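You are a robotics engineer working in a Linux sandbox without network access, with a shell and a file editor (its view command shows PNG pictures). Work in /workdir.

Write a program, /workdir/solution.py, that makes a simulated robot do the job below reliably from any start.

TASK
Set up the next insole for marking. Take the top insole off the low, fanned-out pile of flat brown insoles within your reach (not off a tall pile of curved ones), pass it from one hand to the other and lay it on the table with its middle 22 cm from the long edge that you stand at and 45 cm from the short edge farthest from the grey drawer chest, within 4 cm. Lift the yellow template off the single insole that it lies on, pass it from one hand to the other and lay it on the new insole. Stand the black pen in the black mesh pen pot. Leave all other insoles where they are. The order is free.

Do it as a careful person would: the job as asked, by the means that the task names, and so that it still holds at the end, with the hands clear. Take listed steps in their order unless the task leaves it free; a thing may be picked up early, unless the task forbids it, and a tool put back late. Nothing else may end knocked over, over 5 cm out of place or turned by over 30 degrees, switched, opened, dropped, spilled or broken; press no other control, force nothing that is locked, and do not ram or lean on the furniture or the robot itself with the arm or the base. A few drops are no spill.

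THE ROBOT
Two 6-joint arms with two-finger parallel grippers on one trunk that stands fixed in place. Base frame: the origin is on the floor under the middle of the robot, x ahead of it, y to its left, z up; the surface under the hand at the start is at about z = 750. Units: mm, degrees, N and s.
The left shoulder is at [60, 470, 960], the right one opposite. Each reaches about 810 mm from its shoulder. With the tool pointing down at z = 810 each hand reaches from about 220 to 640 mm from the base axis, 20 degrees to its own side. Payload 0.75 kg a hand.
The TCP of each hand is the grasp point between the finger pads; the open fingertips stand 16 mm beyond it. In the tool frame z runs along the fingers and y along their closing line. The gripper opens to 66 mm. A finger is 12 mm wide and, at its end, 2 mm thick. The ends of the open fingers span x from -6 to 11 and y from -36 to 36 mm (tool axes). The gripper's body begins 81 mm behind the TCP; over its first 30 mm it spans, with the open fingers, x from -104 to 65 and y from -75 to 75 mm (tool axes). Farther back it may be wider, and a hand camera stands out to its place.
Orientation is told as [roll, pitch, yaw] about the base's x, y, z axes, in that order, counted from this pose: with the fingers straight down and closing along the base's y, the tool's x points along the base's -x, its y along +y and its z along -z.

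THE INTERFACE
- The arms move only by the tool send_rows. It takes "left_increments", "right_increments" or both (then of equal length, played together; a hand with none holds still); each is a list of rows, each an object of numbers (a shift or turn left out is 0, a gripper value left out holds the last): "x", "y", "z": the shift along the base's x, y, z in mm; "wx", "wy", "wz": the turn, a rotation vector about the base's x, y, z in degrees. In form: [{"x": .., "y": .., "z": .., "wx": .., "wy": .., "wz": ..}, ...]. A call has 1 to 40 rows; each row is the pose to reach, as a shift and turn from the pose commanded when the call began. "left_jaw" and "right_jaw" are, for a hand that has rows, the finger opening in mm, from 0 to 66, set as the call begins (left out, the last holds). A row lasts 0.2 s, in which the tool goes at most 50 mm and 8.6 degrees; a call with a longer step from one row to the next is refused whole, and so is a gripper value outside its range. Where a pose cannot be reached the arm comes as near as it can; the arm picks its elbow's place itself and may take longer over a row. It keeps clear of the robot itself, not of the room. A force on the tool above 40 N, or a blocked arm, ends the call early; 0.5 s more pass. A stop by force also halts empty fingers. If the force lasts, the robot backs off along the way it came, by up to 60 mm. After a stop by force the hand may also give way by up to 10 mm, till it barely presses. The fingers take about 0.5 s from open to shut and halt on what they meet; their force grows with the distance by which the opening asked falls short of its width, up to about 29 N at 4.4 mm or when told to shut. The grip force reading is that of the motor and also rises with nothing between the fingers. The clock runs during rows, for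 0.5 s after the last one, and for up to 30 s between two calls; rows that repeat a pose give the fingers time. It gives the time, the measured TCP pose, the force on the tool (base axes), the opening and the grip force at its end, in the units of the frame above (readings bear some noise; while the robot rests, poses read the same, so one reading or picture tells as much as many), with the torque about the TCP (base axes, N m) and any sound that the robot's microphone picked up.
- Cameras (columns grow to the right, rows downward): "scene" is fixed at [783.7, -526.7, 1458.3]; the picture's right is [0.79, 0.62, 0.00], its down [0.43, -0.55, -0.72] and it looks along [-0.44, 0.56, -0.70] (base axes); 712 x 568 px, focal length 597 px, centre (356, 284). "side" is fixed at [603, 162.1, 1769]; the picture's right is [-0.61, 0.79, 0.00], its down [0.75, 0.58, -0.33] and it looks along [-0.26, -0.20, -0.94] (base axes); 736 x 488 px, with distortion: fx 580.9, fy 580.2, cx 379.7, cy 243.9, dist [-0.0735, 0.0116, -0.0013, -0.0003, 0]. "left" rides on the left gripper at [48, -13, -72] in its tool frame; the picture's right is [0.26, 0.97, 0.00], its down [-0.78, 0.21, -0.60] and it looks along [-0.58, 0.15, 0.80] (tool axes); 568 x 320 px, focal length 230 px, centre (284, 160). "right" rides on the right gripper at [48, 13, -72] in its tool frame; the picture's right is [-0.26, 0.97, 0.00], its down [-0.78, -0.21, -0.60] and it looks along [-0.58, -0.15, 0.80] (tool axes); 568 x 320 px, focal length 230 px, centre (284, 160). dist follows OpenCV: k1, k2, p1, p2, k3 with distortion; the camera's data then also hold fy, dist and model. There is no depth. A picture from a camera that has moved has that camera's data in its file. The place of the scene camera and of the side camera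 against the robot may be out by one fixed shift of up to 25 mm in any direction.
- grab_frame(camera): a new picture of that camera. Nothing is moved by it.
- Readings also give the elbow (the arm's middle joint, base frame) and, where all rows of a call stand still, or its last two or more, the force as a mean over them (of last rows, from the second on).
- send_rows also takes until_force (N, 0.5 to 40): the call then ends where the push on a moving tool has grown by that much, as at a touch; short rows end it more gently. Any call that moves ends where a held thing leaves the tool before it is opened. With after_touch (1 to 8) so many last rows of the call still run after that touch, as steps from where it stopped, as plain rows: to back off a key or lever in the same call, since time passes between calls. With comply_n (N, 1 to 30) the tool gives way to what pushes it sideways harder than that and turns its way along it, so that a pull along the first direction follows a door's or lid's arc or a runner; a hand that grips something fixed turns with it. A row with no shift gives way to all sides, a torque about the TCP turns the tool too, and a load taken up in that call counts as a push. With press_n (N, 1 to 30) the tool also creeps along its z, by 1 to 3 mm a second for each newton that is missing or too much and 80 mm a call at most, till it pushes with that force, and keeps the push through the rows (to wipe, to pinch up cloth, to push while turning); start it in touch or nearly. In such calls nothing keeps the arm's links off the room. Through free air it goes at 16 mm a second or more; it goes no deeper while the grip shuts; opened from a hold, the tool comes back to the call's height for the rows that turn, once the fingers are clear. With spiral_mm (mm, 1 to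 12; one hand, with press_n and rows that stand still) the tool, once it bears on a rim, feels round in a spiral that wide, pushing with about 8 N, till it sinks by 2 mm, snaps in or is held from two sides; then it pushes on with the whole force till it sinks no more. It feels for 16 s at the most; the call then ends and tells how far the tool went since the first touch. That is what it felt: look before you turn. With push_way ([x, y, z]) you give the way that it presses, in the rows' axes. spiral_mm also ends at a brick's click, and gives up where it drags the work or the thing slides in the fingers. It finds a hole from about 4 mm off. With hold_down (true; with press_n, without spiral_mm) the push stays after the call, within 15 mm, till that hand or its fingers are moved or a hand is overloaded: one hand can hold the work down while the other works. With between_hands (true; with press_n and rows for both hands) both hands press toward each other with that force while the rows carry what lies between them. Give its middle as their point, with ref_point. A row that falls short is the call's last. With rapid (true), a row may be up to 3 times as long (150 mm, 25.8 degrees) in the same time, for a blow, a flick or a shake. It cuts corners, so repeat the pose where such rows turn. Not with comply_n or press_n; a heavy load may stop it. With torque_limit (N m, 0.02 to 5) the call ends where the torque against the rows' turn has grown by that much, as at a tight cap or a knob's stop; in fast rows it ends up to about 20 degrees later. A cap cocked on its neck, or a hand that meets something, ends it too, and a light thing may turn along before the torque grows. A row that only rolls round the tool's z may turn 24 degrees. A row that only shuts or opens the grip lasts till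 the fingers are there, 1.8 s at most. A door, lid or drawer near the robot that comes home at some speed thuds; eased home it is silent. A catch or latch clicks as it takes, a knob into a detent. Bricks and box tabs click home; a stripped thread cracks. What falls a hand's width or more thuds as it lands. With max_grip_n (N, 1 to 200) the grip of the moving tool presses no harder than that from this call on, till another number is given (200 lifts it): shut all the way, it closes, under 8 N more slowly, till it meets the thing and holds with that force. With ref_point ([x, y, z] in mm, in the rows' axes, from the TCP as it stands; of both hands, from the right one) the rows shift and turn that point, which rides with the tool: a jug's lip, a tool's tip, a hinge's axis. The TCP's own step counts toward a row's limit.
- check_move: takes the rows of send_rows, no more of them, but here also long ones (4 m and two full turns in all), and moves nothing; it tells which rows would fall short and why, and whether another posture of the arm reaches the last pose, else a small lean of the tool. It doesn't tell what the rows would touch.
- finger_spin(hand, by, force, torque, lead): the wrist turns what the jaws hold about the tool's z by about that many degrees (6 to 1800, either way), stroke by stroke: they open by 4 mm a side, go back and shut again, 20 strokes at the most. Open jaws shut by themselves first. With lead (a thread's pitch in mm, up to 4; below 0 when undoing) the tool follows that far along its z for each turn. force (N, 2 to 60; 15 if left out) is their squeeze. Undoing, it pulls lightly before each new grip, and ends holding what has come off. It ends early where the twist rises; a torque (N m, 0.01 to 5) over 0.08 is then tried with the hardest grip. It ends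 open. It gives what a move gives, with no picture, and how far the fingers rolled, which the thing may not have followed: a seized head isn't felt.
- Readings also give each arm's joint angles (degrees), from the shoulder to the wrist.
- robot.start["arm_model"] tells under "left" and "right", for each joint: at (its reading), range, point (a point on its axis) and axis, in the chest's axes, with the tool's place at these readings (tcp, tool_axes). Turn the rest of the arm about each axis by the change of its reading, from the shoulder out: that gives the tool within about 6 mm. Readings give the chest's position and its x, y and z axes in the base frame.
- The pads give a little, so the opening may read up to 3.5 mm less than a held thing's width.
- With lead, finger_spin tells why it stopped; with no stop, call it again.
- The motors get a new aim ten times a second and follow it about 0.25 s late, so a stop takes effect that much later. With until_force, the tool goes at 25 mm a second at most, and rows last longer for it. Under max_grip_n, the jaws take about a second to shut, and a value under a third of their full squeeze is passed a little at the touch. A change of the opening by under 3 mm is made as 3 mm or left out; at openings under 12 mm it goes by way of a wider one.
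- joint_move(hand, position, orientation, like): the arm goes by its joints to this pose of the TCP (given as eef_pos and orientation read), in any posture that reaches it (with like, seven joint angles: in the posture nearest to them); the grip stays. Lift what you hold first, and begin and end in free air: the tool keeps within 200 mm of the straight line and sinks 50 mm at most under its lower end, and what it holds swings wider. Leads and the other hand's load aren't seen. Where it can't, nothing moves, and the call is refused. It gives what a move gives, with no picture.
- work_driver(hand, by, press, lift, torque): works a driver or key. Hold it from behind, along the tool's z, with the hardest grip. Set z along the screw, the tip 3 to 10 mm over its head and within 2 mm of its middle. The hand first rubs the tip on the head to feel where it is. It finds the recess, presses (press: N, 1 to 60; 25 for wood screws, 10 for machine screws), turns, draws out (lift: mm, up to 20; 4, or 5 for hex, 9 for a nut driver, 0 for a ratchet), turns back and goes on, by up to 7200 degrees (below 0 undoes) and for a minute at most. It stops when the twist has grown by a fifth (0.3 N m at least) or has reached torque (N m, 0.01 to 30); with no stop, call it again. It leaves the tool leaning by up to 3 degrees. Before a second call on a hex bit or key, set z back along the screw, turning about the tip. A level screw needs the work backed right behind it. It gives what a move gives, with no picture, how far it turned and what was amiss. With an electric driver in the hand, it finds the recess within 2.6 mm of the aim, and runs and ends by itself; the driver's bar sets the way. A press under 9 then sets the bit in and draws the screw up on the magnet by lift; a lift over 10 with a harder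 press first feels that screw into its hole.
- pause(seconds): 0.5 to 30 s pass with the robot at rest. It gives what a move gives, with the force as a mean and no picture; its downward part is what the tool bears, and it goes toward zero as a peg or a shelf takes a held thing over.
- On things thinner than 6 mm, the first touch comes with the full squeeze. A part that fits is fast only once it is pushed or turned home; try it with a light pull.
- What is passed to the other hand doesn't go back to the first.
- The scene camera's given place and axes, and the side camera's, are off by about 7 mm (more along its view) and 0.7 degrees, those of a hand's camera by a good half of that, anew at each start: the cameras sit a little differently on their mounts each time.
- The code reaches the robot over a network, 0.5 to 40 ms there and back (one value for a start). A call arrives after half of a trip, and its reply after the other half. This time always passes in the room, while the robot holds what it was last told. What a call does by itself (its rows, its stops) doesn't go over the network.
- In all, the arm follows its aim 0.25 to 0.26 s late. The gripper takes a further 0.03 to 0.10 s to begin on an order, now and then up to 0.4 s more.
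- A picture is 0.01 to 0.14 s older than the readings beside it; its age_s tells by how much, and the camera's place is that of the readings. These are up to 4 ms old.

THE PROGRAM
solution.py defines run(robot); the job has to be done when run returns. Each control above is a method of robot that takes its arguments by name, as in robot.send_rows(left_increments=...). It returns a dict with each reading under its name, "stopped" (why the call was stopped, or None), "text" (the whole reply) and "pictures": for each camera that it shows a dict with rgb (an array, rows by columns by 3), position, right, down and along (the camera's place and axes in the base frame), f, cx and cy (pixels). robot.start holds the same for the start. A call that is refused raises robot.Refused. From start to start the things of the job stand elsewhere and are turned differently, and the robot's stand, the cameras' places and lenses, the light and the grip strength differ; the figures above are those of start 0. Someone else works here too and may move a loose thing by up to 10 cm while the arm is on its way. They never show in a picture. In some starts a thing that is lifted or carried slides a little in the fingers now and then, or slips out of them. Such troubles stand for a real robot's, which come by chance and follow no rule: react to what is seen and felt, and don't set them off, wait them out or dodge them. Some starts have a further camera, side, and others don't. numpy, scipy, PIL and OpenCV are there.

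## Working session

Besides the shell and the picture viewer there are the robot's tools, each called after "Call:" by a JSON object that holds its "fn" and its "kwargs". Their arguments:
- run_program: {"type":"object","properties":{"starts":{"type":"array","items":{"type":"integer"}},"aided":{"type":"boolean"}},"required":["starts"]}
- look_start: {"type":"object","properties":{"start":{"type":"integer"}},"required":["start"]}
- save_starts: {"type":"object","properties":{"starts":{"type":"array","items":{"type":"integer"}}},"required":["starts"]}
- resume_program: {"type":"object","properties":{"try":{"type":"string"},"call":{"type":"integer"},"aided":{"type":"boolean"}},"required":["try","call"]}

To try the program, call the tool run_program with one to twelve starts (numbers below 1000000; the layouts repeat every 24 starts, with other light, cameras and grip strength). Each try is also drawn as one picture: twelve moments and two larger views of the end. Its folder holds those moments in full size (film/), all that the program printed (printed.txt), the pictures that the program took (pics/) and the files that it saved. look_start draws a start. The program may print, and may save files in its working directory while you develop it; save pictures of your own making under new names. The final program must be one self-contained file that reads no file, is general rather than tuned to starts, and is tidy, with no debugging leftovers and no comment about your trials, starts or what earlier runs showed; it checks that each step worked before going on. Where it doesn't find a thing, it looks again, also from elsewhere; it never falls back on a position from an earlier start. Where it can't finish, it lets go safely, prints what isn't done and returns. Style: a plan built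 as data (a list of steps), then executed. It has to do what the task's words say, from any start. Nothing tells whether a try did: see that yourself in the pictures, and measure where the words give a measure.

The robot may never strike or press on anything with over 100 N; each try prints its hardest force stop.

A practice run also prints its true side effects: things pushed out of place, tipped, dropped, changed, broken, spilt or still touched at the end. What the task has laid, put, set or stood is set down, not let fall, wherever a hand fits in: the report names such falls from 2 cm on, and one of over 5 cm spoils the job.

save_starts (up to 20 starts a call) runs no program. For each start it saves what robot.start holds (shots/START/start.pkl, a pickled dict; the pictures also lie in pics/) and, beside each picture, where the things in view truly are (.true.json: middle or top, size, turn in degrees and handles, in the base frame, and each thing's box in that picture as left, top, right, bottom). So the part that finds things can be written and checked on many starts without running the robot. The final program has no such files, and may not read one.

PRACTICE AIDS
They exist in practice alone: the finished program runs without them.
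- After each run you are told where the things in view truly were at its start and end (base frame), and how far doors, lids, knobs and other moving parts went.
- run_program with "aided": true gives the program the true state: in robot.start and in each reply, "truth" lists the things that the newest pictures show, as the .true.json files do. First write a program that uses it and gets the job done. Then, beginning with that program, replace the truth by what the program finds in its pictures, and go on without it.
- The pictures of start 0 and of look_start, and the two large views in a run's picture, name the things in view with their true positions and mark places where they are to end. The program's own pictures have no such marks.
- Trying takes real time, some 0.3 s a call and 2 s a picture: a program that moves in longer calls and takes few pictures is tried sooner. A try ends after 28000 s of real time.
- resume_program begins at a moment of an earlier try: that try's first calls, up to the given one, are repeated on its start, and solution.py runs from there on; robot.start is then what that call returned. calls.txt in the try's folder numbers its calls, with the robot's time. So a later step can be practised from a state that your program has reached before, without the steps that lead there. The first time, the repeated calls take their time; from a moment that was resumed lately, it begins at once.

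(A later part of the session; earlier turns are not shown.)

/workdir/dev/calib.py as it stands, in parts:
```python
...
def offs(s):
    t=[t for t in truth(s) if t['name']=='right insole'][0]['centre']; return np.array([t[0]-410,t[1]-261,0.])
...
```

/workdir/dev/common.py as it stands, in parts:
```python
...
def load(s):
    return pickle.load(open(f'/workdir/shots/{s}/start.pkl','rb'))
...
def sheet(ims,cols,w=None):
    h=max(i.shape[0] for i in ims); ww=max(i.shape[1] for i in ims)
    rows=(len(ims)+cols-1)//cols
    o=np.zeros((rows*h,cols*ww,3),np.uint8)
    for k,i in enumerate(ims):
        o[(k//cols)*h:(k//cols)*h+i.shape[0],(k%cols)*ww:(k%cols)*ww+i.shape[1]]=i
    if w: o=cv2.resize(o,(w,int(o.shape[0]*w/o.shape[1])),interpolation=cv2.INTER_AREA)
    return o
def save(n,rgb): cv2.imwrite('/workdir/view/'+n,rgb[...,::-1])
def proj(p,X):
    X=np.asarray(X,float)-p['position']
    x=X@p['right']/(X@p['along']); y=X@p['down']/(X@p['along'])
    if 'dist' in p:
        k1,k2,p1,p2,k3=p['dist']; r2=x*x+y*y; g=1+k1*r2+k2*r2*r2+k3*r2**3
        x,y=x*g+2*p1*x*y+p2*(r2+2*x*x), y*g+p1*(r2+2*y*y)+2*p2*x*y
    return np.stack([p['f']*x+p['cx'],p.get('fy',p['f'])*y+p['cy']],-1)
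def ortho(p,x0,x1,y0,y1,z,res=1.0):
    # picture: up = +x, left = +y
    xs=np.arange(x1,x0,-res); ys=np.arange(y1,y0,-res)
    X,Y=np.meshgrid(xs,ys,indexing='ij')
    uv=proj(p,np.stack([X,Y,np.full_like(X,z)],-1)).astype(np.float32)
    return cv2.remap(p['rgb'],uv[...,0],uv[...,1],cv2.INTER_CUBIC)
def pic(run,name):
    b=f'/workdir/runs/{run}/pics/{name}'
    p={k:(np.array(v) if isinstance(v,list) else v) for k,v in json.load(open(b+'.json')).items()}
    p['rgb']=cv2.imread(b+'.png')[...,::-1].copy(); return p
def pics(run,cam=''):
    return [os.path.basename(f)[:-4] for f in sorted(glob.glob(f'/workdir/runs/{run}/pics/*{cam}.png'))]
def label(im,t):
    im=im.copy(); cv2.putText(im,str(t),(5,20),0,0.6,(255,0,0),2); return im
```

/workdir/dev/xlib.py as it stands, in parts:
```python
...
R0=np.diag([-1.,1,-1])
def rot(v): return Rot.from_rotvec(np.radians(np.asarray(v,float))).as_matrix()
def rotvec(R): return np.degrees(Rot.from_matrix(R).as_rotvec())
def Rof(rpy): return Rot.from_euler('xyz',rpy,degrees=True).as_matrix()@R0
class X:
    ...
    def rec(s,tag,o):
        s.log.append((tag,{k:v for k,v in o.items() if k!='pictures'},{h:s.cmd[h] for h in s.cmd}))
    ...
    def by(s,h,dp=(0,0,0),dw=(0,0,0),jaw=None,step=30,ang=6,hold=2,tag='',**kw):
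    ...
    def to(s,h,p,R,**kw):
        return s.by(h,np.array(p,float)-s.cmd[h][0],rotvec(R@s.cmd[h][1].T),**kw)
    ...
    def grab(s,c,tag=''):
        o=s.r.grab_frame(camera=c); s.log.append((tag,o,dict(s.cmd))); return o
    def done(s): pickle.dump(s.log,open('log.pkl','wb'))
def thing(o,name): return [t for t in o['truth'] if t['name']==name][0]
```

View /workdir/view/z.png

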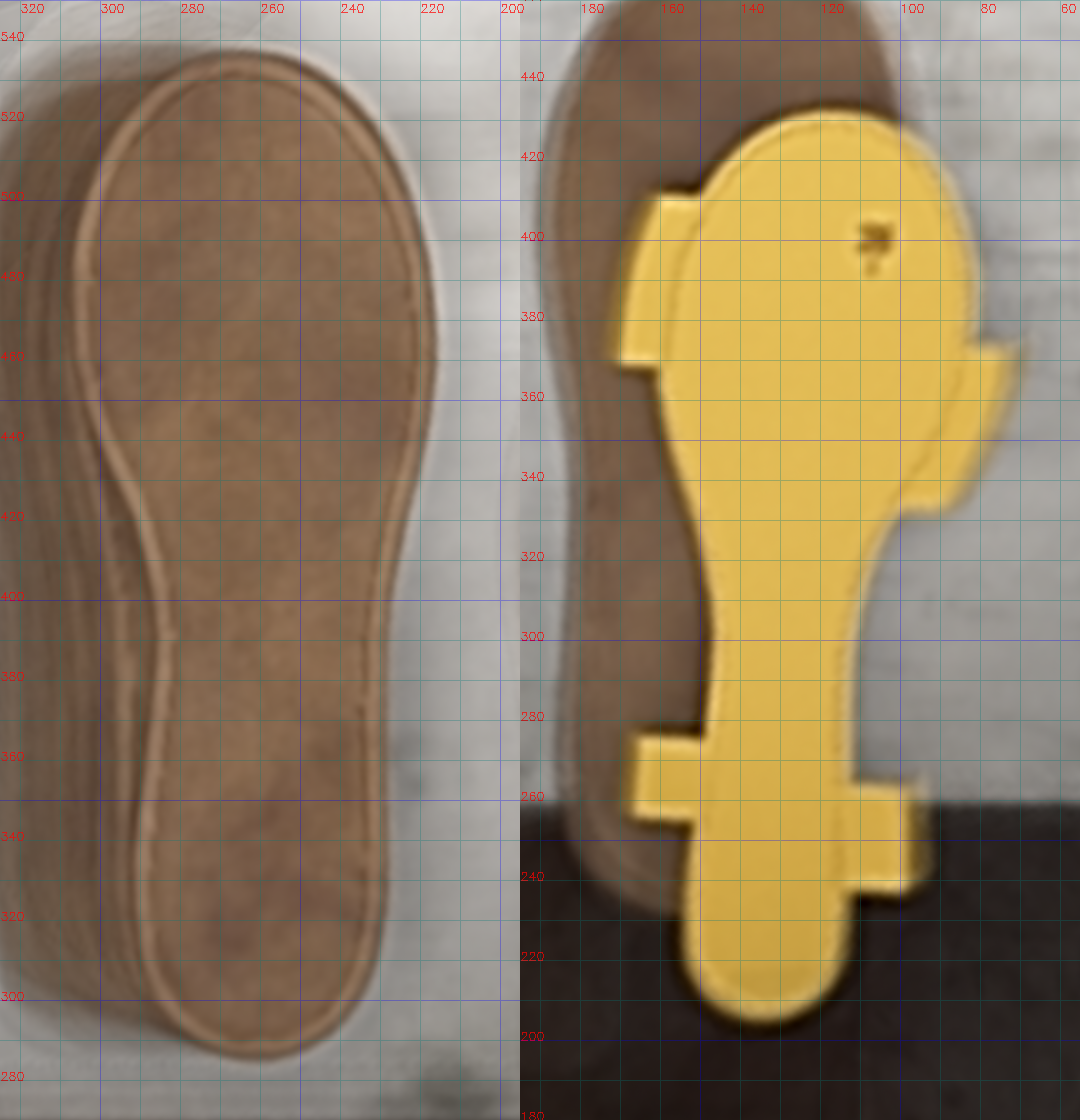

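```bash
cd /workdir/dev; cat >> xlib.py <<'E'
def Rz(a): return rot((0,0,a))
def Ry(a): return rot((0,a,0))
def Rx(a): return rot((a,0,0))
L1,L2,L3,OFF=305.9,300.,199.7,11.25
def fk(h,q):
    s=-1 if h=='left' else 1
    q1,q2,q4,q5,q6,q7=q
    S=np.array([60,-470.*s,960]); A=Rz(s*q1)
    E=S+A@Ry(q2+OFF)@[0,0,L1]; F=A@Ry(q2+q4); W=E+F@[0,0,L2]
    R=F@Rz(s*q5)@Ry(q6)@Rz(s*q7)
    return W+R[:,2]*L3,R,E,W
def ik(h,p,R):
    s=-1 if h=='left' else 1
    W=np.asarray(p,float)-R[:,2]*L3-[60,-470.*s,960]; d=np.linalg.norm(W)
    if d>=L1+L2: return None
    az=np.degrees(np.arctan2(W[1],W[0])); el=np.degrees(np.arctan2(np.hypot(*W[:2]),W[2]))
    a=np.degrees(np.arccos((L1*L1+d*d-L2*L2)/(2*L1*d))); b=np.degrees(np.arccos((L2*L2+d*d-L1*L1)/(2*L2*d)))
    q2=el-a-OFF; q4=el+b-q2
    e=Rot.from_matrix((Rz(az)@Ry(q2+q4)).T@R).as_euler('ZYZ',degrees=True)
    return np.array([s*az,q2,q4,s*e[0],e[1],s*e[2]])
def joints(o,h): return np.delete(np.array(o[h+'_joint angles'],float),2)
E
python3 - <<'E'
from xlib import *
np.set_printoptions(precision=1,suppress=True,linewidth=200)
log=pickle.load(open('/workdir/runs/003_start6/log.pkl','rb'))
for tag,o,c in log:
    if 'left_eef_pos' not in o: continue
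    q=joints(o,'left'); p,R,_,_=fk('left',q)
    print(f'{tag:6s}',p-o['left_eef_pos'],rotvec(R@Rof(o['left_orientation']).T),'qc',ik('left',*c['left']),'dq',q-ik('left',*c['left']))
q=joints(log[0][1],'right'); p,R,_,_=fk('right',q); print(p-log[0][1]['right_eef_pos'],rotvec(R@Rof(log[0][1]['right_orientation']).T))
E
```

```text
still  [-0.1 -0.   0. ] [0.  0.1 0. ] qc [51.5 14.6 75.8 -0.1 90.3 51.5] dq [-0. -0.  0.  0.  0. -0.]
z200   [-0.1 -0.3  0.1] [ 0.   0.1 -0. ] qc [29.8 12.6 85.8  0.  81.6 29.8] dq [-0.2  0.1 -0.2  0.5  0.4 -0.1]
z120   [-0.1  0.1 -0.2] [ 0.1  0.  -0. ] qc [29.8 16.7 95.8  0.  67.6 29.8] dq [-0.3 -1.   0.4  0.5 -0.2 -0.1]
z70    [-0.1 -0.3  0. ] [0. 0. 0.] qc [29.8 20.9 99.8 -0.  59.3 29.8] dq [-0.3 -1.3  0.6  0.6  0.  -0.3]
z35    [-0.4  0.   0.4] [-0.   0.1 -0. ] qc [ 29.8  24.5 101.8  -0.   53.7  29.8] dq [-0.5 -1.4  0.4  0.6  0.4 -0.8]
fix    [-0.2 -0.3  0.3] [-0.1  0.  -0.1] qc [ 30.3  25.9 101.3  -0.5  53.5  30.5] dq [-0.8 -1.5  0.9  0.9  0.3 -1.1]
fix    [-0.3 -0.1 -0.1] [ 0.1  0.  -0.2] qc [ 30.6  26.  100.9  -0.8  53.5  30.8] dq [-0.7 -1.4  1.3  0.7  0.1 -1.2]
fix    [0.3 0.1 0.4] [-0.1 -0.  -0.1] qc [ 30.5  25.9 100.5  -0.8  53.6  30.9] dq [-0.6 -1.3  1.3  0.7 -0.1 -1. ]
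dy1    [-0.1  0.4 -0.4] [0.1 0.2 0. ] qc [ 30.4  25.8 100.6  -0.8  53.5  30.8] dq [-0.5 -1.1  1.2  0.7 -0.  -0.9]
dy1    [0.4 0.2 0. ] [0.  0.1 0. ] qc [ 30.3  25.7 100.7  -0.8  53.5  30.7] dq [-0.4 -1.   1.   0.7  0.  -0.8]
dy1    [0.3 0.3 0.1] [0.  0.1 0. ] qc [ 30.2  25.6 100.9  -0.8  53.4  30.6] dq [-0.3 -0.9  0.8  0.7  0.1 -0.7]
dy1    [0.3 0.2 0.2] [0.  0.1 0. ] qc [ 30.1  25.6 101.   -0.8  53.4  30.4] dq [-0.2 -0.9  0.7  0.7  0.1 -0.5]
dy1    [ 0.5 -0.1  0.3] [-0. -0.  0.] qc [ 29.9  25.5 101.1  -0.8  53.3  30.3] dq [-0.1 -0.8  0.6  0.7  0.1 -0.5]
dy1    [ 0.3  0.1 -0. ] [ 0.  0. -0.] qc [ 29.8  25.4 101.3  -0.8  53.2  30.2] dq [-0.1 -0.7  0.6  0.6 -0.  -0.5]
dy-1   [0.4 0.  0.2] [ 0.  0. -0.] qc [ 29.9  25.5 101.1  -0.8  53.3  30.3] dq [-0.2 -0.8  0.8  0.6 -0.1 -0.6]
dy-1   [0.5 0.  0.3] [ 0.  0. -0.] qc [ 30.1  25.6 101.   -0.8  53.4  30.4] dq [-0.4 -0.9  0.9  0.6 -0.2 -0.7]
dy-1   [0.4 0.1 0.3] [ 0.  0. -0.] qc [ 30.2  25.6 100.9  -0.8  53.4  30.6] dq [-0.5 -0.9  1.   0.6 -0.2 -0.9]
dy-1   [0.  0.2 0.4] [ 0.  0. -0.] qc [ 30.3  25.7 100.7  -0.8  53.5  30.7] dq [-0.5 -1.   1.2  0.6 -0.3 -0.9]
dy-1   [ 0.2 -0.2 -0.1] [ 0.  0. -0.] qc [ 30.4  25.8 100.6  -0.8  53.5  30.8] dq [-0.4 -1.   1.2  0.6 -0.3 -0.8]
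dy-1   [-0.  -0.  -0.2] [ 0.  0. -0.] qc [ 30.5  25.9 100.5  -0.8  53.6  30.9] dq [-0.4 -1.1  1.3  0.6 -0.4 -0.8]
dy-1   [0.4 0.1 0.2] [-0. -0. -0.] qc [ 30.6  25.9 100.3  -0.8  53.7  31. ] dq [-0.5 -1.1  1.4  0.6 -0.5 -0.9]
dy-1   [-0.2  0.   0.1] [ 0.  0. -0.] qc [ 30.8  26.  100.2  -0.8  53.7  31.1] dq [-0.5 -1.2  1.5  0.6 -0.4 -0.8]
jaw30  [ 0.2 -0.1  0.5] [ 0.  -0.  -0.1] qc [30.8 20.1 96.6 -0.7 63.2 31. ] dq [-0.4  0.9  0.6  0.5  0.3 -0.6]
jaw0   [ 0.1 -0.3  0.3] [ 0.1 -0.1 -0.1] qc [30.8 20.1 96.6 -0.7 63.2 31. ] dq [-0.4  0.6  0.6  0.5  0.1 -0.6]
       [ 0.1  0.  -0.2] [-0.   0.1  0.1] qc [30.8 20.1 96.6 -0.7 63.2 31. ] dq [-0.5  0.6  0.6  0.6  0.1 -0.6]
t150   [ 0.  -0.3  0.2] [-0.1  0.1 -0.1] qc [50.4 20.1 85.9  0.  74.  50.4] dq [-0.2 -0.4  0.7 -0.1 -0.1 -0.4]
t80    [-0.1 -0.1 -0.2] [-0.1  0.1  0.1] qc [50.4 25.  92.3  0.  62.6 50.4] dq [-0.  -1.4  0.7 -0.1  0.1 -0.1]
t40    [ 0.1 -0.1  0.2] [-0.  -0.  -0.1] qc [50.4 28.9 94.6  0.  56.6 50.4] dq [-0.  -1.6  0.7 -0.2  0.  -0.1]
[-0.1  0.1  0.1] [ 0.   0.1 -0. ]
```

```bash
cd /workdir/dev; cat > e2.py <<'E'
def run(robot):
    x=X(robot); D=R0
    x.to('left',(330,420,1060),D,tag='away')
    # right tool horizontal, pointing +y, closing line vertical
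    x.to('right',(420,-60,1130),Rx(45)@D@Rz(0),tag='a')
    x.to('right',(450,40,1180),Rx(90)@D,tag='prof'); x.grab('side');x.grab('scene')
    x.to('right',(450,40,1180),Rx(90)@D@Rz(90),tag='flat'); x.grab('side');x.grab('scene')
    x.to('right',(450,-40,1000),Rx(90)@D,tag='prof2')
    x.to('left',(400,-40,1200),Rx(-45)@D,tag='look'); x.grab('left')
    x.to('left',(370,-80,1130),Rx(-40)@D,tag='look'); x.grab('left')
    x.to('left',(400,150,1100),D,tag='back')
    x.to('right',(400,-150,1000),D,tag='back')
    for dy in (200,250):
        o=robot.check_move(left_increments=[dict(y=-dy,z=-100)]); print(o)
    rng=np.random.default_rng(0)
    for h,c in(('left',(400,200,950)),('right',(400,-200,950))):
        x.to(h,c,D)
    for i in range(36):
        a={}
        for h,c in(('left',(400,220,950)),('right',(400,-220,950))):
            if i%3==0:
                p=np.array(c)+rng.uniform(-60,60,3); R=rot(rng.uniform(-20,20,3))@D
            else:
                p=x.cmd[h][0]+rng.uniform(-10,10,3); R=rot(rng.uniform(-2,2,3))@x.cmd[h][1]
            dp=p-x.cmd[h][0]; dw=rotvec(R@x.cmd[h][1].T); n=8 if i%3==0 else 2
            a[h+'_increments']=[dict(zip(('x','y','z','wx','wy','wz'),map(float,np.r_[dp,dw]*min(1,(k+1)/n)))) for k in range(n+1)]
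            x.cmd[h]=(p,R)
        x.last=robot.send_rows(**a); x.rec('rnd',x.last)
    x.done()
E
cat xlib.py e2.py > ../solution.py
```

```text
(no output)
```

Call:
{"fn": "run_program", "kwargs": {"starts": [2]}}

```text
start 2: the program ran to its end; ended at 86 s after 55 calls; force stops 0; side effects: none; picture: runs/004_start2/film.png
truly, at the start (base frame, mm): right insole middle [410.0, 261.0, 796.0], turned 0.0 degrees; table marking spot top [500.0, -20.0, 750.0], turned -90.0 degrees; left marking template middle [315.0, 125.0, 759.0], turned -5.0 degrees; pen middle [324.0, -92.0, 755.0], turned -63.0 degrees; pen pot middle [554.0, -214.0, 799.0], turned -69.0 degrees; left insole middle [351.0, 147.0, 755.0], turned -3.0 degrees; left insole middle [410.0, 264.0, 790.0], turned 0.0 degrees; left insole middle [410.0, 269.0, 784.0], turned 0.0 degrees; left insole middle [410.0, 276.0, 778.0], turned 0.0 degrees; left insole middle [410.0, 283.0, 773.0], turned 0.0 degrees; left insole middle [410.0, 290.0, 767.0], turned 0.0 degrees; left insole middle [410.0, 297.0, 761.0], turned 0.0 degrees; left insole middle [410.0, 304.0, 756.0], turned 0.0 degrees
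truly, at the end (base frame, mm): right insole middle [410.0, 261.0, 796.0], turned 0.0 degrees; table marking spot top [500.0, -20.0, 750.0], turned -90.0 degrees; left marking template middle [315.0, 125.0, 759.0], turned -5.0 degrees; pen middle [324.0, -92.0, 755.0], turned -63.0 degrees; pen pot middle [554.0, -214.0, 799.0], turned -69.0 degrees; left insole middle [410.0, 264.0, 790.0], turned 0.0 degrees; left insole middle [410.0, 269.0, 784.0], turned 0.0 degrees; left insole middle [410.0, 276.0, 778.0], turned 0.0 degrees; left insole middle [410.0, 283.0, 773.0], turned 0.0 degrees; left insole middle [410.0, 290.0, 767.0], turned 0.0 degrees; left insole middle [410.0, 297.0, 761.0], turned 0.0 degrees; left insole middle [351.0, 147.0, 755.0], turned -3.0 degrees; left insole middle [410.0, 304.0, 756.0], turned 0.0 degrees; wedge insole middle [672.0, 29.0, 774.0], turned -98.0 degrees; wedge insole middle [676.0, 18.0, 790.0], turned -100.0 degrees; wedge insole middle [683.0, 19.0, 797.0], turned -101.0 degrees
, 0.8, 0.1] err=[0.8 0.7 3. ] [-0.6  0.8  0.1] F=[12.1, -2.7, 7.1] open=66.0 g=0.0 stop=None
a          right t=5.9 p=[ 417.9  -61.5 1126.7] rpy=[44.5, 0.4, -0.4] err=[-2.1 -1.5 -3.3] [-0.5  0.4 -0.4] F=[-15.8, -12.2, -8.5] open=66.0 g=0.1 stop=None
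prof       right t=8.4 p=[ 451.3   37.9 1176.2] rpy=[89.5, 0.7, -0.7] err=[ 1.3 -2.1 -3.8] [-0.5  0.7 -0.7] F=[-15.9, -12.6, -3.4] open=66.0 g=0.1 stop=None
flat       right t=12.4 p=[ 451.3   39.9 1175.3] rpy=[-9.8, 88.2, -100.6] err=[ 1.3 -0.1 -4.7] [-1.8  0.3 -0.8] F=[-7.5, -7.4, -2.2] open=66.0 g=0.1 stop=None
prof2      right t=16.3 p=[ 448.   -39.7 1001.9] rpy=[90.3, 0.4, -0.6] err=[-2.   0.3  1.9] [ 0.3  0.4 -0.6] F=[-0.5, 1.4, 5.9] open=66.0 g=0.0 stop=None
look       left t=20.0 p=[ 396.7    3.4 1186.4] rpy=[-41.1, -0.1, 0.6] err=[ -3.3  43.4 -13.6] [ 3.9 -0.1  0.6] F=[-6.8, 7.4, -3.9] open=66.0 g=0.1 stop=None
look       left t=21.7 p=[ 366.7  -40.5 1096.1] rpy=[-35.0, 1.4, 0.4] err=[ -3.3  39.5 -33.9] [5.  1.4 0.3] F=[12.3, -14.2, 4.2] open=66.0 g=0.1 stop=None
back       left t=24.2 p=[ 396.   189.9 1079.9] rpy=[3.9, 1.1, -0.1] err=[ -4.   39.9 -20.1] [ 3.9  1.1 -0.1] F=[6.2, -5.9, -0.3] open=66.0 g=0.1 stop=None
back       right t=28.1 p=[ 398.3 -152.3 1000.6] rpy=[0.3, 0.2, 0.1] err=[-1.7 -2.3  0.6] [0.3 0.2 0.1] F=[-14.4, -15.1, -7.3] open=66.0 g=0.1 stop=None
{'stopped': None, 'text': 'left hand would fall short: row 1 (row 1: the arm is stretched; short by 54.0 mm and 0.0 degrees; no clear posture reaches the last pose from here; it does with the tool turned by [-30.0, 0.0, 0.0] degrees about the base axes)', 'left hand would fall short': 'row 1 (row 1: the arm is stretched; short by 54.0 mm and 0.0 degrees; no clear posture reaches the last pose from here; it does with the tool turned by [-30.0, 0.0, 0.0] degrees about the base axes)', 'pictures': {}}
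{'stopped': None, 'text': 'left hand would fall short: row 1 (row 1: the arm is stretched; short by 120.0 mm and 0.0 degrees; no clear posture reaches the last pose from here)', 'left hand would fall short': 'row 1 (row 1: the arm is stretched; short by 120.0 mm and 0.0 degrees; no clear posture reaches the last pose from here)', 'pictures': {}}
           left t=30.2 p=[390.3 242.8 933.5] rpy=[3.7, 1.1, 0.0] err=[ -9.7  42.8 -16.5] [ 3.7  1.1 -0. ] F=[11.8, -9.5, 0.4] open=66.0 g=0.0 stop=None
           right t=31.7 p=[ 399.  -200.6  940.6] rpy=[-0.7, 1.4, 0.2] err=[-1.  -0.6 -9.4] [-0.7  1.4  0.2] F=[15.8, 14.5, 0.7] open=66.0 g=0.0 stop=None
```

```bash
cd /workdir/dev; python3 -c "
from common import *
from xlib import *
r='004_start2'; print(pics(r))
log=pickle.load(open(f'/workdir/runs/{r}/log.pkl','rb'))
for tag,o,c in log:
    if tag=='look' and 't' in o: print({k:v for k,v in o.items() if not k.startswith(('left_','right_','chest')) and k!='text'})
def g(im): return (255*(im/255.)**0.5).astype(np.uint8)
ims=[]
for n,T,flat in zip(pics(r,'side')[1:],[(451.3,37.9,1176.2),(451.3,39.9,1175.3)],(0,1)):
    p=pic(r,n); o=g(ortho(p,T[0]-160,T[0]+160,T[1]-330,T[1]+60,T[2],.45)); o2=o.copy()
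    for k in range(-150,160,50): cv2.line(o2,(0,int((160-k)/.45)),(2000,int((160-k)/.45)),(255,0,0),1)
    for k in range(-300,60,50): cv2.line(o2,(int((60-k)/.45),0),(int((60-k)/.45),2000),(255,0,0),1)
    ims.append(cv2.addWeighted(o,.6,o2,.4,0))
ims+=[cv2.resize(g(pic(r,n)['rgb'][::-1,::-1]),None,fx=1.5,fy=1.5) for n in pics(r,'left')[1:]]
save('z.png',sheet(ims,2)[:1200])
"
```

```text
['000_left', '000_right', '000_scene', '000_side', '005_side', '006_scene', '008_side', '009_scene', '013_left', '015_left']
{'stopped': None, 't': 20.0, 'left hand out of reach, approached as far as the arm can': 'row 16 (row 16: the arm is stretched; short by 16.0 mm and 1.0 degrees)', "left joints allow a turn about the tool's z of": [230.0, -120.0]}
{'stopped': None, 't': 21.7, "left joints allow a turn about the tool's z of": [220.0, -120.0]}
```

View /workdir/view/z.png

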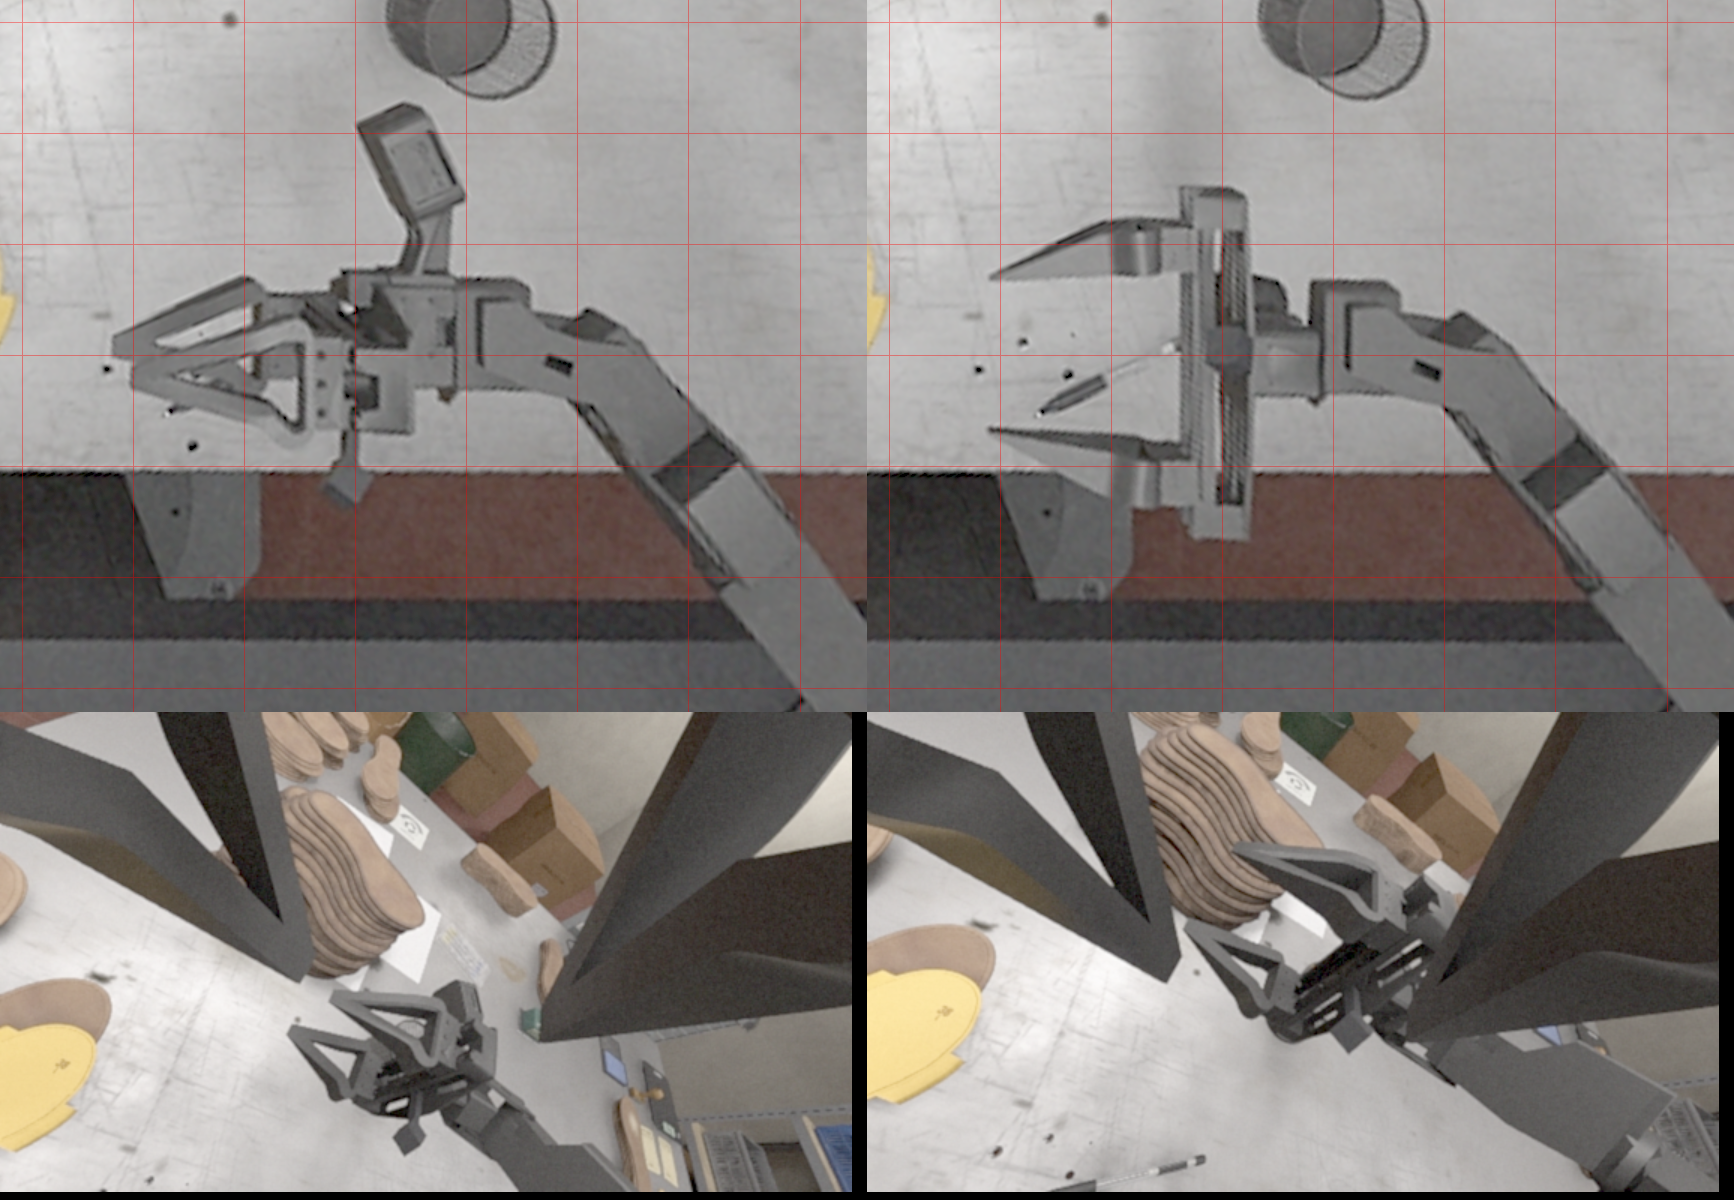

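```bash
cd /workdir/dev; cat > shelf.py <<'E'
from calib import *
cams=pickle.load(open('cams2.pkl','rb'))
def avg(z,box,res,robotframe,sel):
    acc=0;w=0
    for (s,c),p in cams.items():
        if not sel(p): continue
        q=dict(p)
        if robotframe: q['position']=p['position']+offs(s)
        o=ortho(q,*box,z,res).astype(np.float32); m=(o.max(2)>0)[...,None]; acc=acc+o*m; w=w+m
    return acc/(w+1e-3)
box=(60,260,-300,300)
for z in range(780,900,10):
    a=np.log(avg(z,box,1,True,lambda p:True)+5); pr=np.abs(np.diff(a.mean(1),axis=0)).sum(1); i=pr.argmax(); print(z,260-i-.5,pr.max().round(3))
ims=[]
for z in (760,830,900):
    im=avg(z,(230,900,-420,420),1.3,False,lambda p:p['along'][2]<-.88).astype(np.uint8)
    for g in range(300,900,100): cv2.line(im,(0,int((900-g)/1.3)),(im.shape[1],int((900-g)/1.3)),(0,0,255),1)
    for g in range(-400,420,100): cv2.line(im,(int((420-g)/1.3),0),(int((420-g)/1.3),im.shape[0]),(0,0,255) if g else (255,0,0),1)
    ims.append(im)
save('z.png',sheet(ims,3))
E
python3 shelf.py
python3 - <<'E'
from xlib import *
np.set_printoptions(precision=2,suppress=True,linewidth=200)
log=pickle.load(open('/workdir/runs/004_start2/log.pkl','rb'))
L=[(o,c) for tag,o,c in log if tag=='rnd']
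h='right'
Q=np.array([joints(o,h) for o,c in L]); C=np.array([ik(h,*c[h]) for o,c in L])
for i in range(1,22): print(C[i]-C[i-1],Q[i]-Q[i-1],Q[i]-C[i])
E
```

```text
780 183.5 0.129
790 187.5 0.084
800 164.5 0.092
810 169.5 0.11
820 175.5 0.152
830 178.5 0.305
840 186.5 0.264
850 195.5 0.143
860 205.5 0.109
870 216.5 0.084
880 200.5 0.063
890 237.5 0.052
[ 0.49  0.61  0.7  -1.02 -0.06  0.2 ] [ 0.2  0.   0.8 -0.5 -0.2  0.2] [-0.26 -0.72  0.52  0.31 -0.34 -0.03]
[-0.84  0.53  0.85  1.05 -1.47 -1.  ] [-0.4  0.3  0.5  0.2 -1.1 -0.5] [ 0.18 -0.96  0.18 -0.54  0.03  0.46]
[  0.52 -13.73  19.62 -10.39 -23.39 -24.38] [  0.1 -11.7  19.5  -8.9 -22.9 -25.7] [-0.23  1.07  0.06  0.96  0.52 -0.85]
[-0.71 -1.85  3.04  0.8  -2.8   0.21] [-0.7 -2.1  3.3  0.4 -3.2  0.3] [-0.22  0.82  0.32  0.56  0.12 -0.77]
[ 2.04  0.75 -0.81 -1.84  1.09  1.43] [ 1.8  0.   0.  -1.7  0.8  1.3] [-0.46  0.07  1.13  0.71 -0.17 -0.9 ]
[  1.36  17.72 -37.33 -10.47  37.54   1.15] [  1.4  16.9 -37.6 -10.6  37.6   1.8] [-0.42 -0.75  0.85  0.58 -0.1  -0.25]
[-0.5   3.52 -3.7   2.19  1.12 -2.54] [-0.2  3.5 -3.4  1.8  0.8 -2.2] [-0.13 -0.77  1.15  0.19 -0.43  0.09]
[ 0.5   2.06 -2.48 -0.03  0.2  -1.22] [ 0.2  2.  -2.3  0.4  0.2 -1.5] [-0.42 -0.83  1.33  0.62 -0.43 -0.19]
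[  3.69   7.44 -16.58  -5.73  29.1   35.69] [  3.9   7.5 -16.8  -6.2  28.8  35.6] [-0.21 -0.77  1.11  0.15 -0.72 -0.28]
[-0.77  1.53 -1.03 -0.93  0.2  -1.13] [-0.4  1.6 -1.2 -0.8  0.4 -0.8] [ 0.16 -0.7   0.93  0.27 -0.53  0.06]
[-1.37  2.98 -5.3   1.04  3.27 -0.09] [-1.4  2.8 -4.8  0.6  3.1 -0.2] [ 0.13 -0.88  1.43 -0.17 -0.7  -0.05]
[  6.66 -37.06  74.6    2.54 -71.87 -18.85] [  6.2 -35.6  73.4   3.1 -70.8 -19.3] [-0.33  0.59  0.24  0.38  0.37 -0.5 ]
[ 1.81  0.34 -1.63 -1.65  1.12  1.22] [ 1.8  0.  -0.7 -1.3  0.5  1. ] [-0.34  0.25  1.17  0.73 -0.25 -0.73]
[-1.61  1.35 -2.53  3.95  1.26 -4.7 ] [-1.3  0.  -2.2  3.7  1.1 -4.6] [-0.04 -1.1   1.5   0.48 -0.4  -0.63]
[  5.14   7.05 -19.68  -9.03  12.88  18.4 ] [  4.9   7.1 -19.8  -9.1  12.6  18.7] [-0.27 -1.05  1.39  0.4  -0.68 -0.33]
[-0.47  2.54 -3.07 -0.45  1.99  0.65] [-0.1  2.6 -3.2 -0.4  2.2  0.5] [ 0.1  -1.    1.26  0.46 -0.47 -0.48]
[ 0.7  -1.57  4.3  -1.16 -4.31  2.12] [ 0.4  0.   3.1 -1.1 -3.6  2.1] [-0.2   0.57  0.05  0.52  0.24 -0.5 ]
[-13.33 -15.19   8.97  13.08  13.66  -5.27] [-13.2 -15.    8.5  12.6  13.6  -4.7] [-0.07  0.77 -0.42  0.04  0.18  0.07]
[ 0.29 -1.15  2.6   1.24 -1.98 -2.14] [ 0.1 -0.9  2.4  1.3 -1.4 -2. ] [-0.26  1.01 -0.62  0.11  0.77  0.21]
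[ 0.43  1.01  0.68  0.94 -2.89  0.59] [ 0.6  0.   1.1  0.7 -3.5  0.5] [-0.09 -0.   -0.2  -0.13  0.16  0.12]
[  3.9   34.69 -50.62  -3.66  34.61   5.15] [  3.7  33.8 -49.   -3.5  33.7   4.7] [-0.29 -0.89  1.42  0.03 -0.76 -0.33]
```

View /workdir/view/z.png

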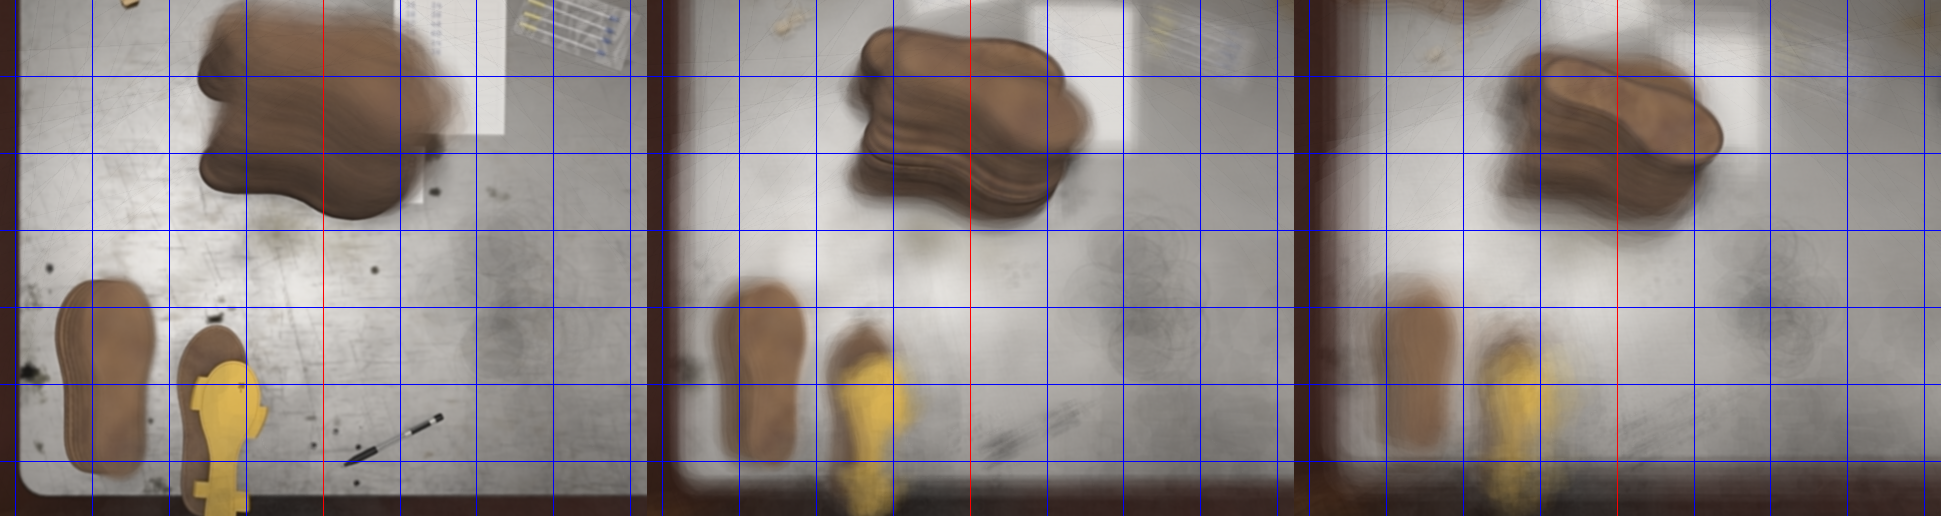

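```bash
cd /workdir/dev; python3 - <<'E'
from common import *
np.set_printoptions(precision=2,suppress=True,linewidth=200)
cams=pickle.load(open('cams2.pkl','rb'))
pts={'top':[(480,260,796),(330,260,799)],'single':[(455,140,756)],'yellow':[(380,130,763),(230,135,762)],'table':[(470,-20,750),(300,20,750),(560,330,750)],'floor':[(230,-100,750)],'wedge':[(730,-60,900)]}
for n,P in pts.items():
    C=[]
    for k,p in cams.items():
        for X in P:
            u=proj(p,X).astype(int)
            if 3<u[0]<p['rgb'].shape[1]-3 and 3<u[1]<p['rgb'].shape[0]-3:
                c=p['rgb'][u[1]-2:u[1]+3,u[0]-2:u[0]+3].reshape(-1,3).mean(0)
                if n!='floor' and c[0]<1.25*c[2] and n!='table': continue
                C.append(c)
    C=np.array(C); L=np.log(C+4)
    print(n,len(C))
    for nm,v in (('R',C[:,0]),('rg',L[:,0]-L[:,1]),('gb',L[:,1]-L[:,2])): print('   ',nm,np.percentile(v,[0,3,15,50,85,97,100]))
ims=[label(load(s)['pictures'][h]['rgb'][::-1,::-1],s) for s in (1,3,8,12,17,25,30,33) for h in ('left','right')]
save('z.png',sheet(ims,4,1800))
E
```

```text
top 152
    R [ 57.88 100.73 114.12 133.46 154.41 169.51 188.68]
    rg [0.08 0.18 0.21 0.25 0.29 0.32 0.34]
    gb [0.13 0.17 0.2  0.24 0.27 0.3  0.33]
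single 73
    R [ 98.92 107.15 114.34 131.4  150.82 167.23 176.8 ]
    rg [0.1  0.2  0.22 0.25 0.28 0.31 0.32]
    gb [0.19 0.21 0.23 0.26 0.29 0.32 0.33]
yellow 145
    R [ 26.44 131.81 182.2  222.32 248.66 254.75 254.88]
    rg [0.01 0.09 0.15 0.21 0.25 0.27 0.29]
    gb [0.18 0.57 0.71 0.81 0.89 0.94 0.96]
table 219
    R [ 55.28 100.25 127.54 163.84 210.26 237.44 254.6 ]
    rg [-0.14 -0.04 -0.01  0.02  0.06  0.09  0.09]
    gb [-0.04 -0.03 -0.    0.03  0.06  0.08  0.11]
floor 78
    R [ 4.4   8.84 28.91 49.78 65.29 80.3  97.04]
    rg [-0.18 -0.04  0.07  0.44  0.52  0.63  0.68]
    gb [-0.05 -0.03  0.06  0.14  0.2   0.3   0.57]
wedge 72
    R [ 96.76 104.72 112.14 130.1  151.19 162.4  174.84]
    rg [0.1  0.2  0.22 0.25 0.29 0.32 0.33]
    gb [0.12 0.13 0.17 0.2  0.23 0.27 0.3 ]
```

View /workdir/view/z.png

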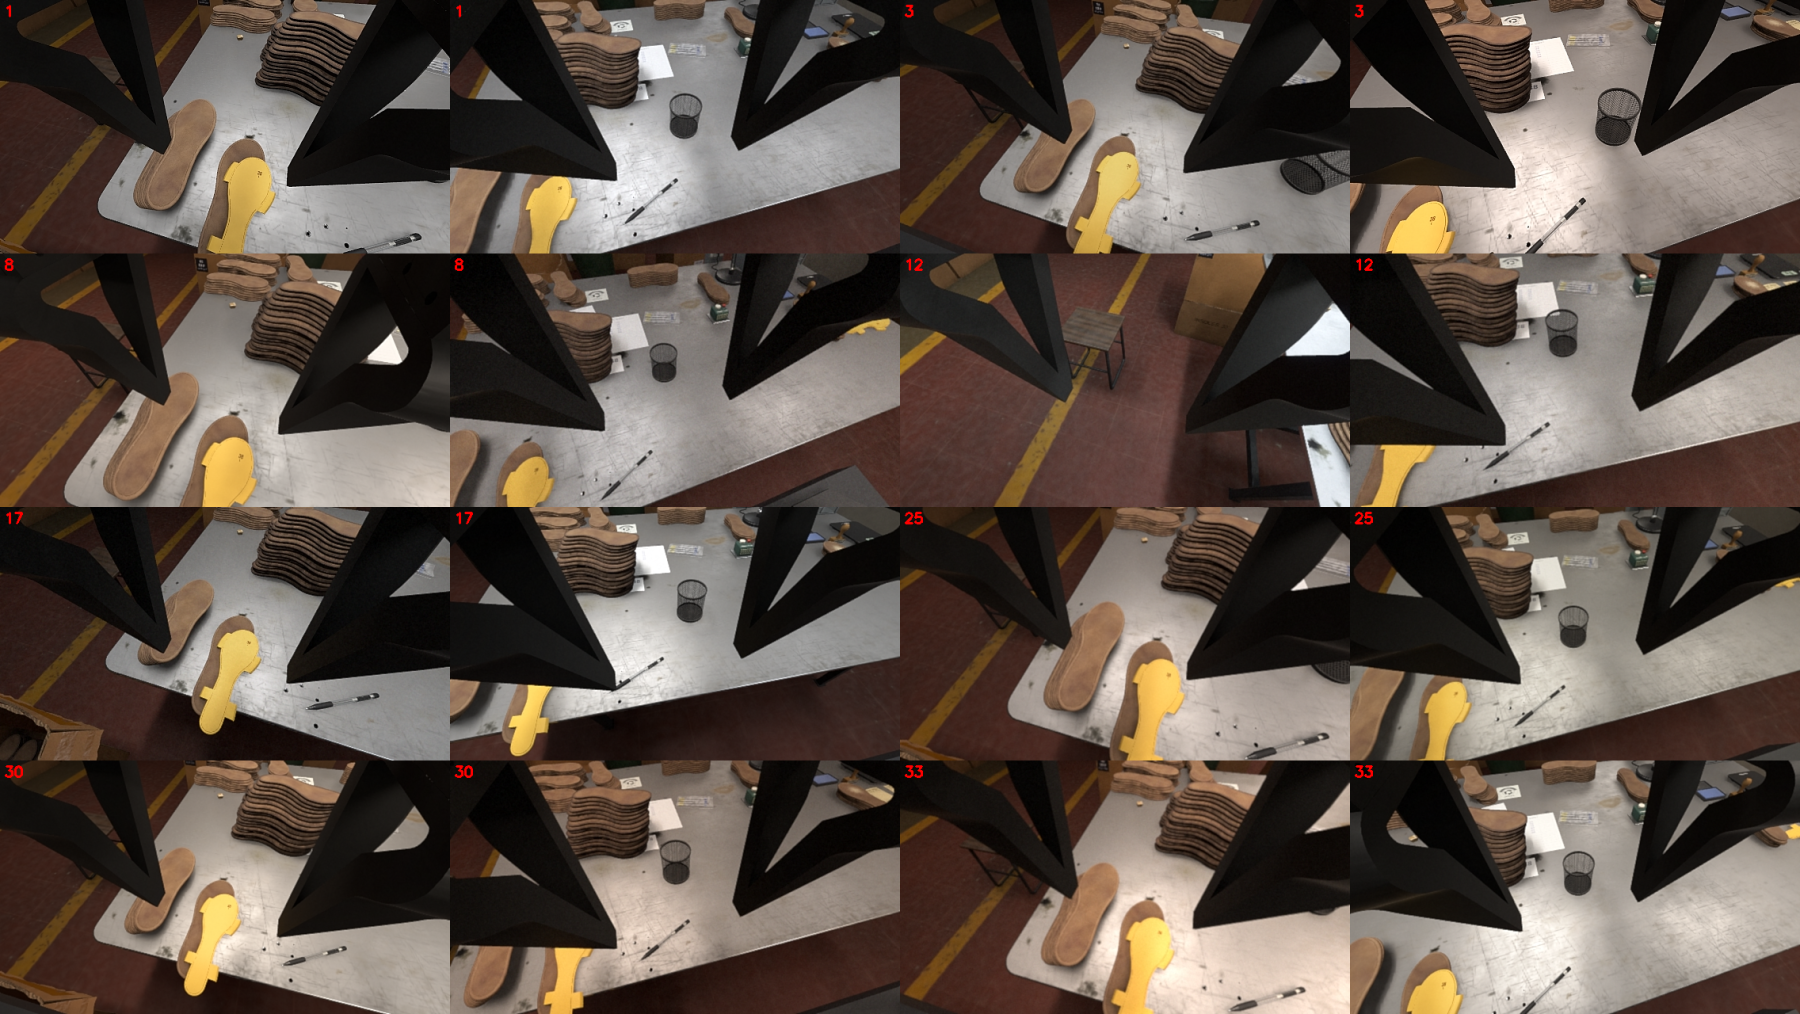

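```bash
cd /workdir/dev; cat > e3.py <<'E'
def run(robot):
    x=X(robot); D=R0
    c=np.array(thing(robot.start,'right insole')['centre'])
    t=np.array(thing(robot.start,'left marking template')['centre'])
    pen=np.array(thing(robot.start,'pen')['centre'])
    def tip(p,R): return np.array(p,float)-16*R[:,2]
    R=Ry(10)@D
    x.to('right',(pen[0]-20,pen[1]-60,900),D,tag='r')
    for j in (66,44,22):
        x.by('right',jaw=j,hold=3); x.grab('right',f'jaw{j}')
    x.by('right',jaw=66)
    x.to('right',(300,-300,950),D,tag='r')
    x.to('left',(t[0]+20,t[1]-110,900),Ry(-10)@D,tag='l')
    for j in (66,44,22):
        x.by('left',jaw=j,hold=3); x.grab('left',f'jaw{j}')
    x.by('left',jaw=66)
    x.to('left',tip(c+[-90,0,150],D),D,tag='pile'); x.grab('left','pile')
    for dx,z in ((-40,90),(-10,50),(-10,25)):
        x.to('left',tip(c+[dx,-4,z],R),R,tag='pile'); x.grab('left','pile')
    x.by('left',(0,0,60))
    x.to('left',tip(t+[-60,0,150],D),D,tag='tpl'); x.grab('left','tpl')
    for dx,z in ((-20,70),(-10,30)):
        x.to('left',tip(t+[dx,5,z],R),R,tag='tpl'); x.grab('left','tpl')
    x.by('left',(0,0,100))
    x.to('left',(330,420,1000),D)
    R=Rz(15)@Ry(-45)@D
    x.to('right',tip((max(t[0]+50,430),t[1]-130,880),R),R,tag='lean'); x.grab('right','lean')
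    x.to('right',tip((max(t[0]+50,430),t[1]-130,810),R),R,tag='lean'); x.grab('right','lean')
    x.grab('scene')
    x.done()
E
cat xlib.py e3.py > ../solution.py
```

```text
(no output)
```

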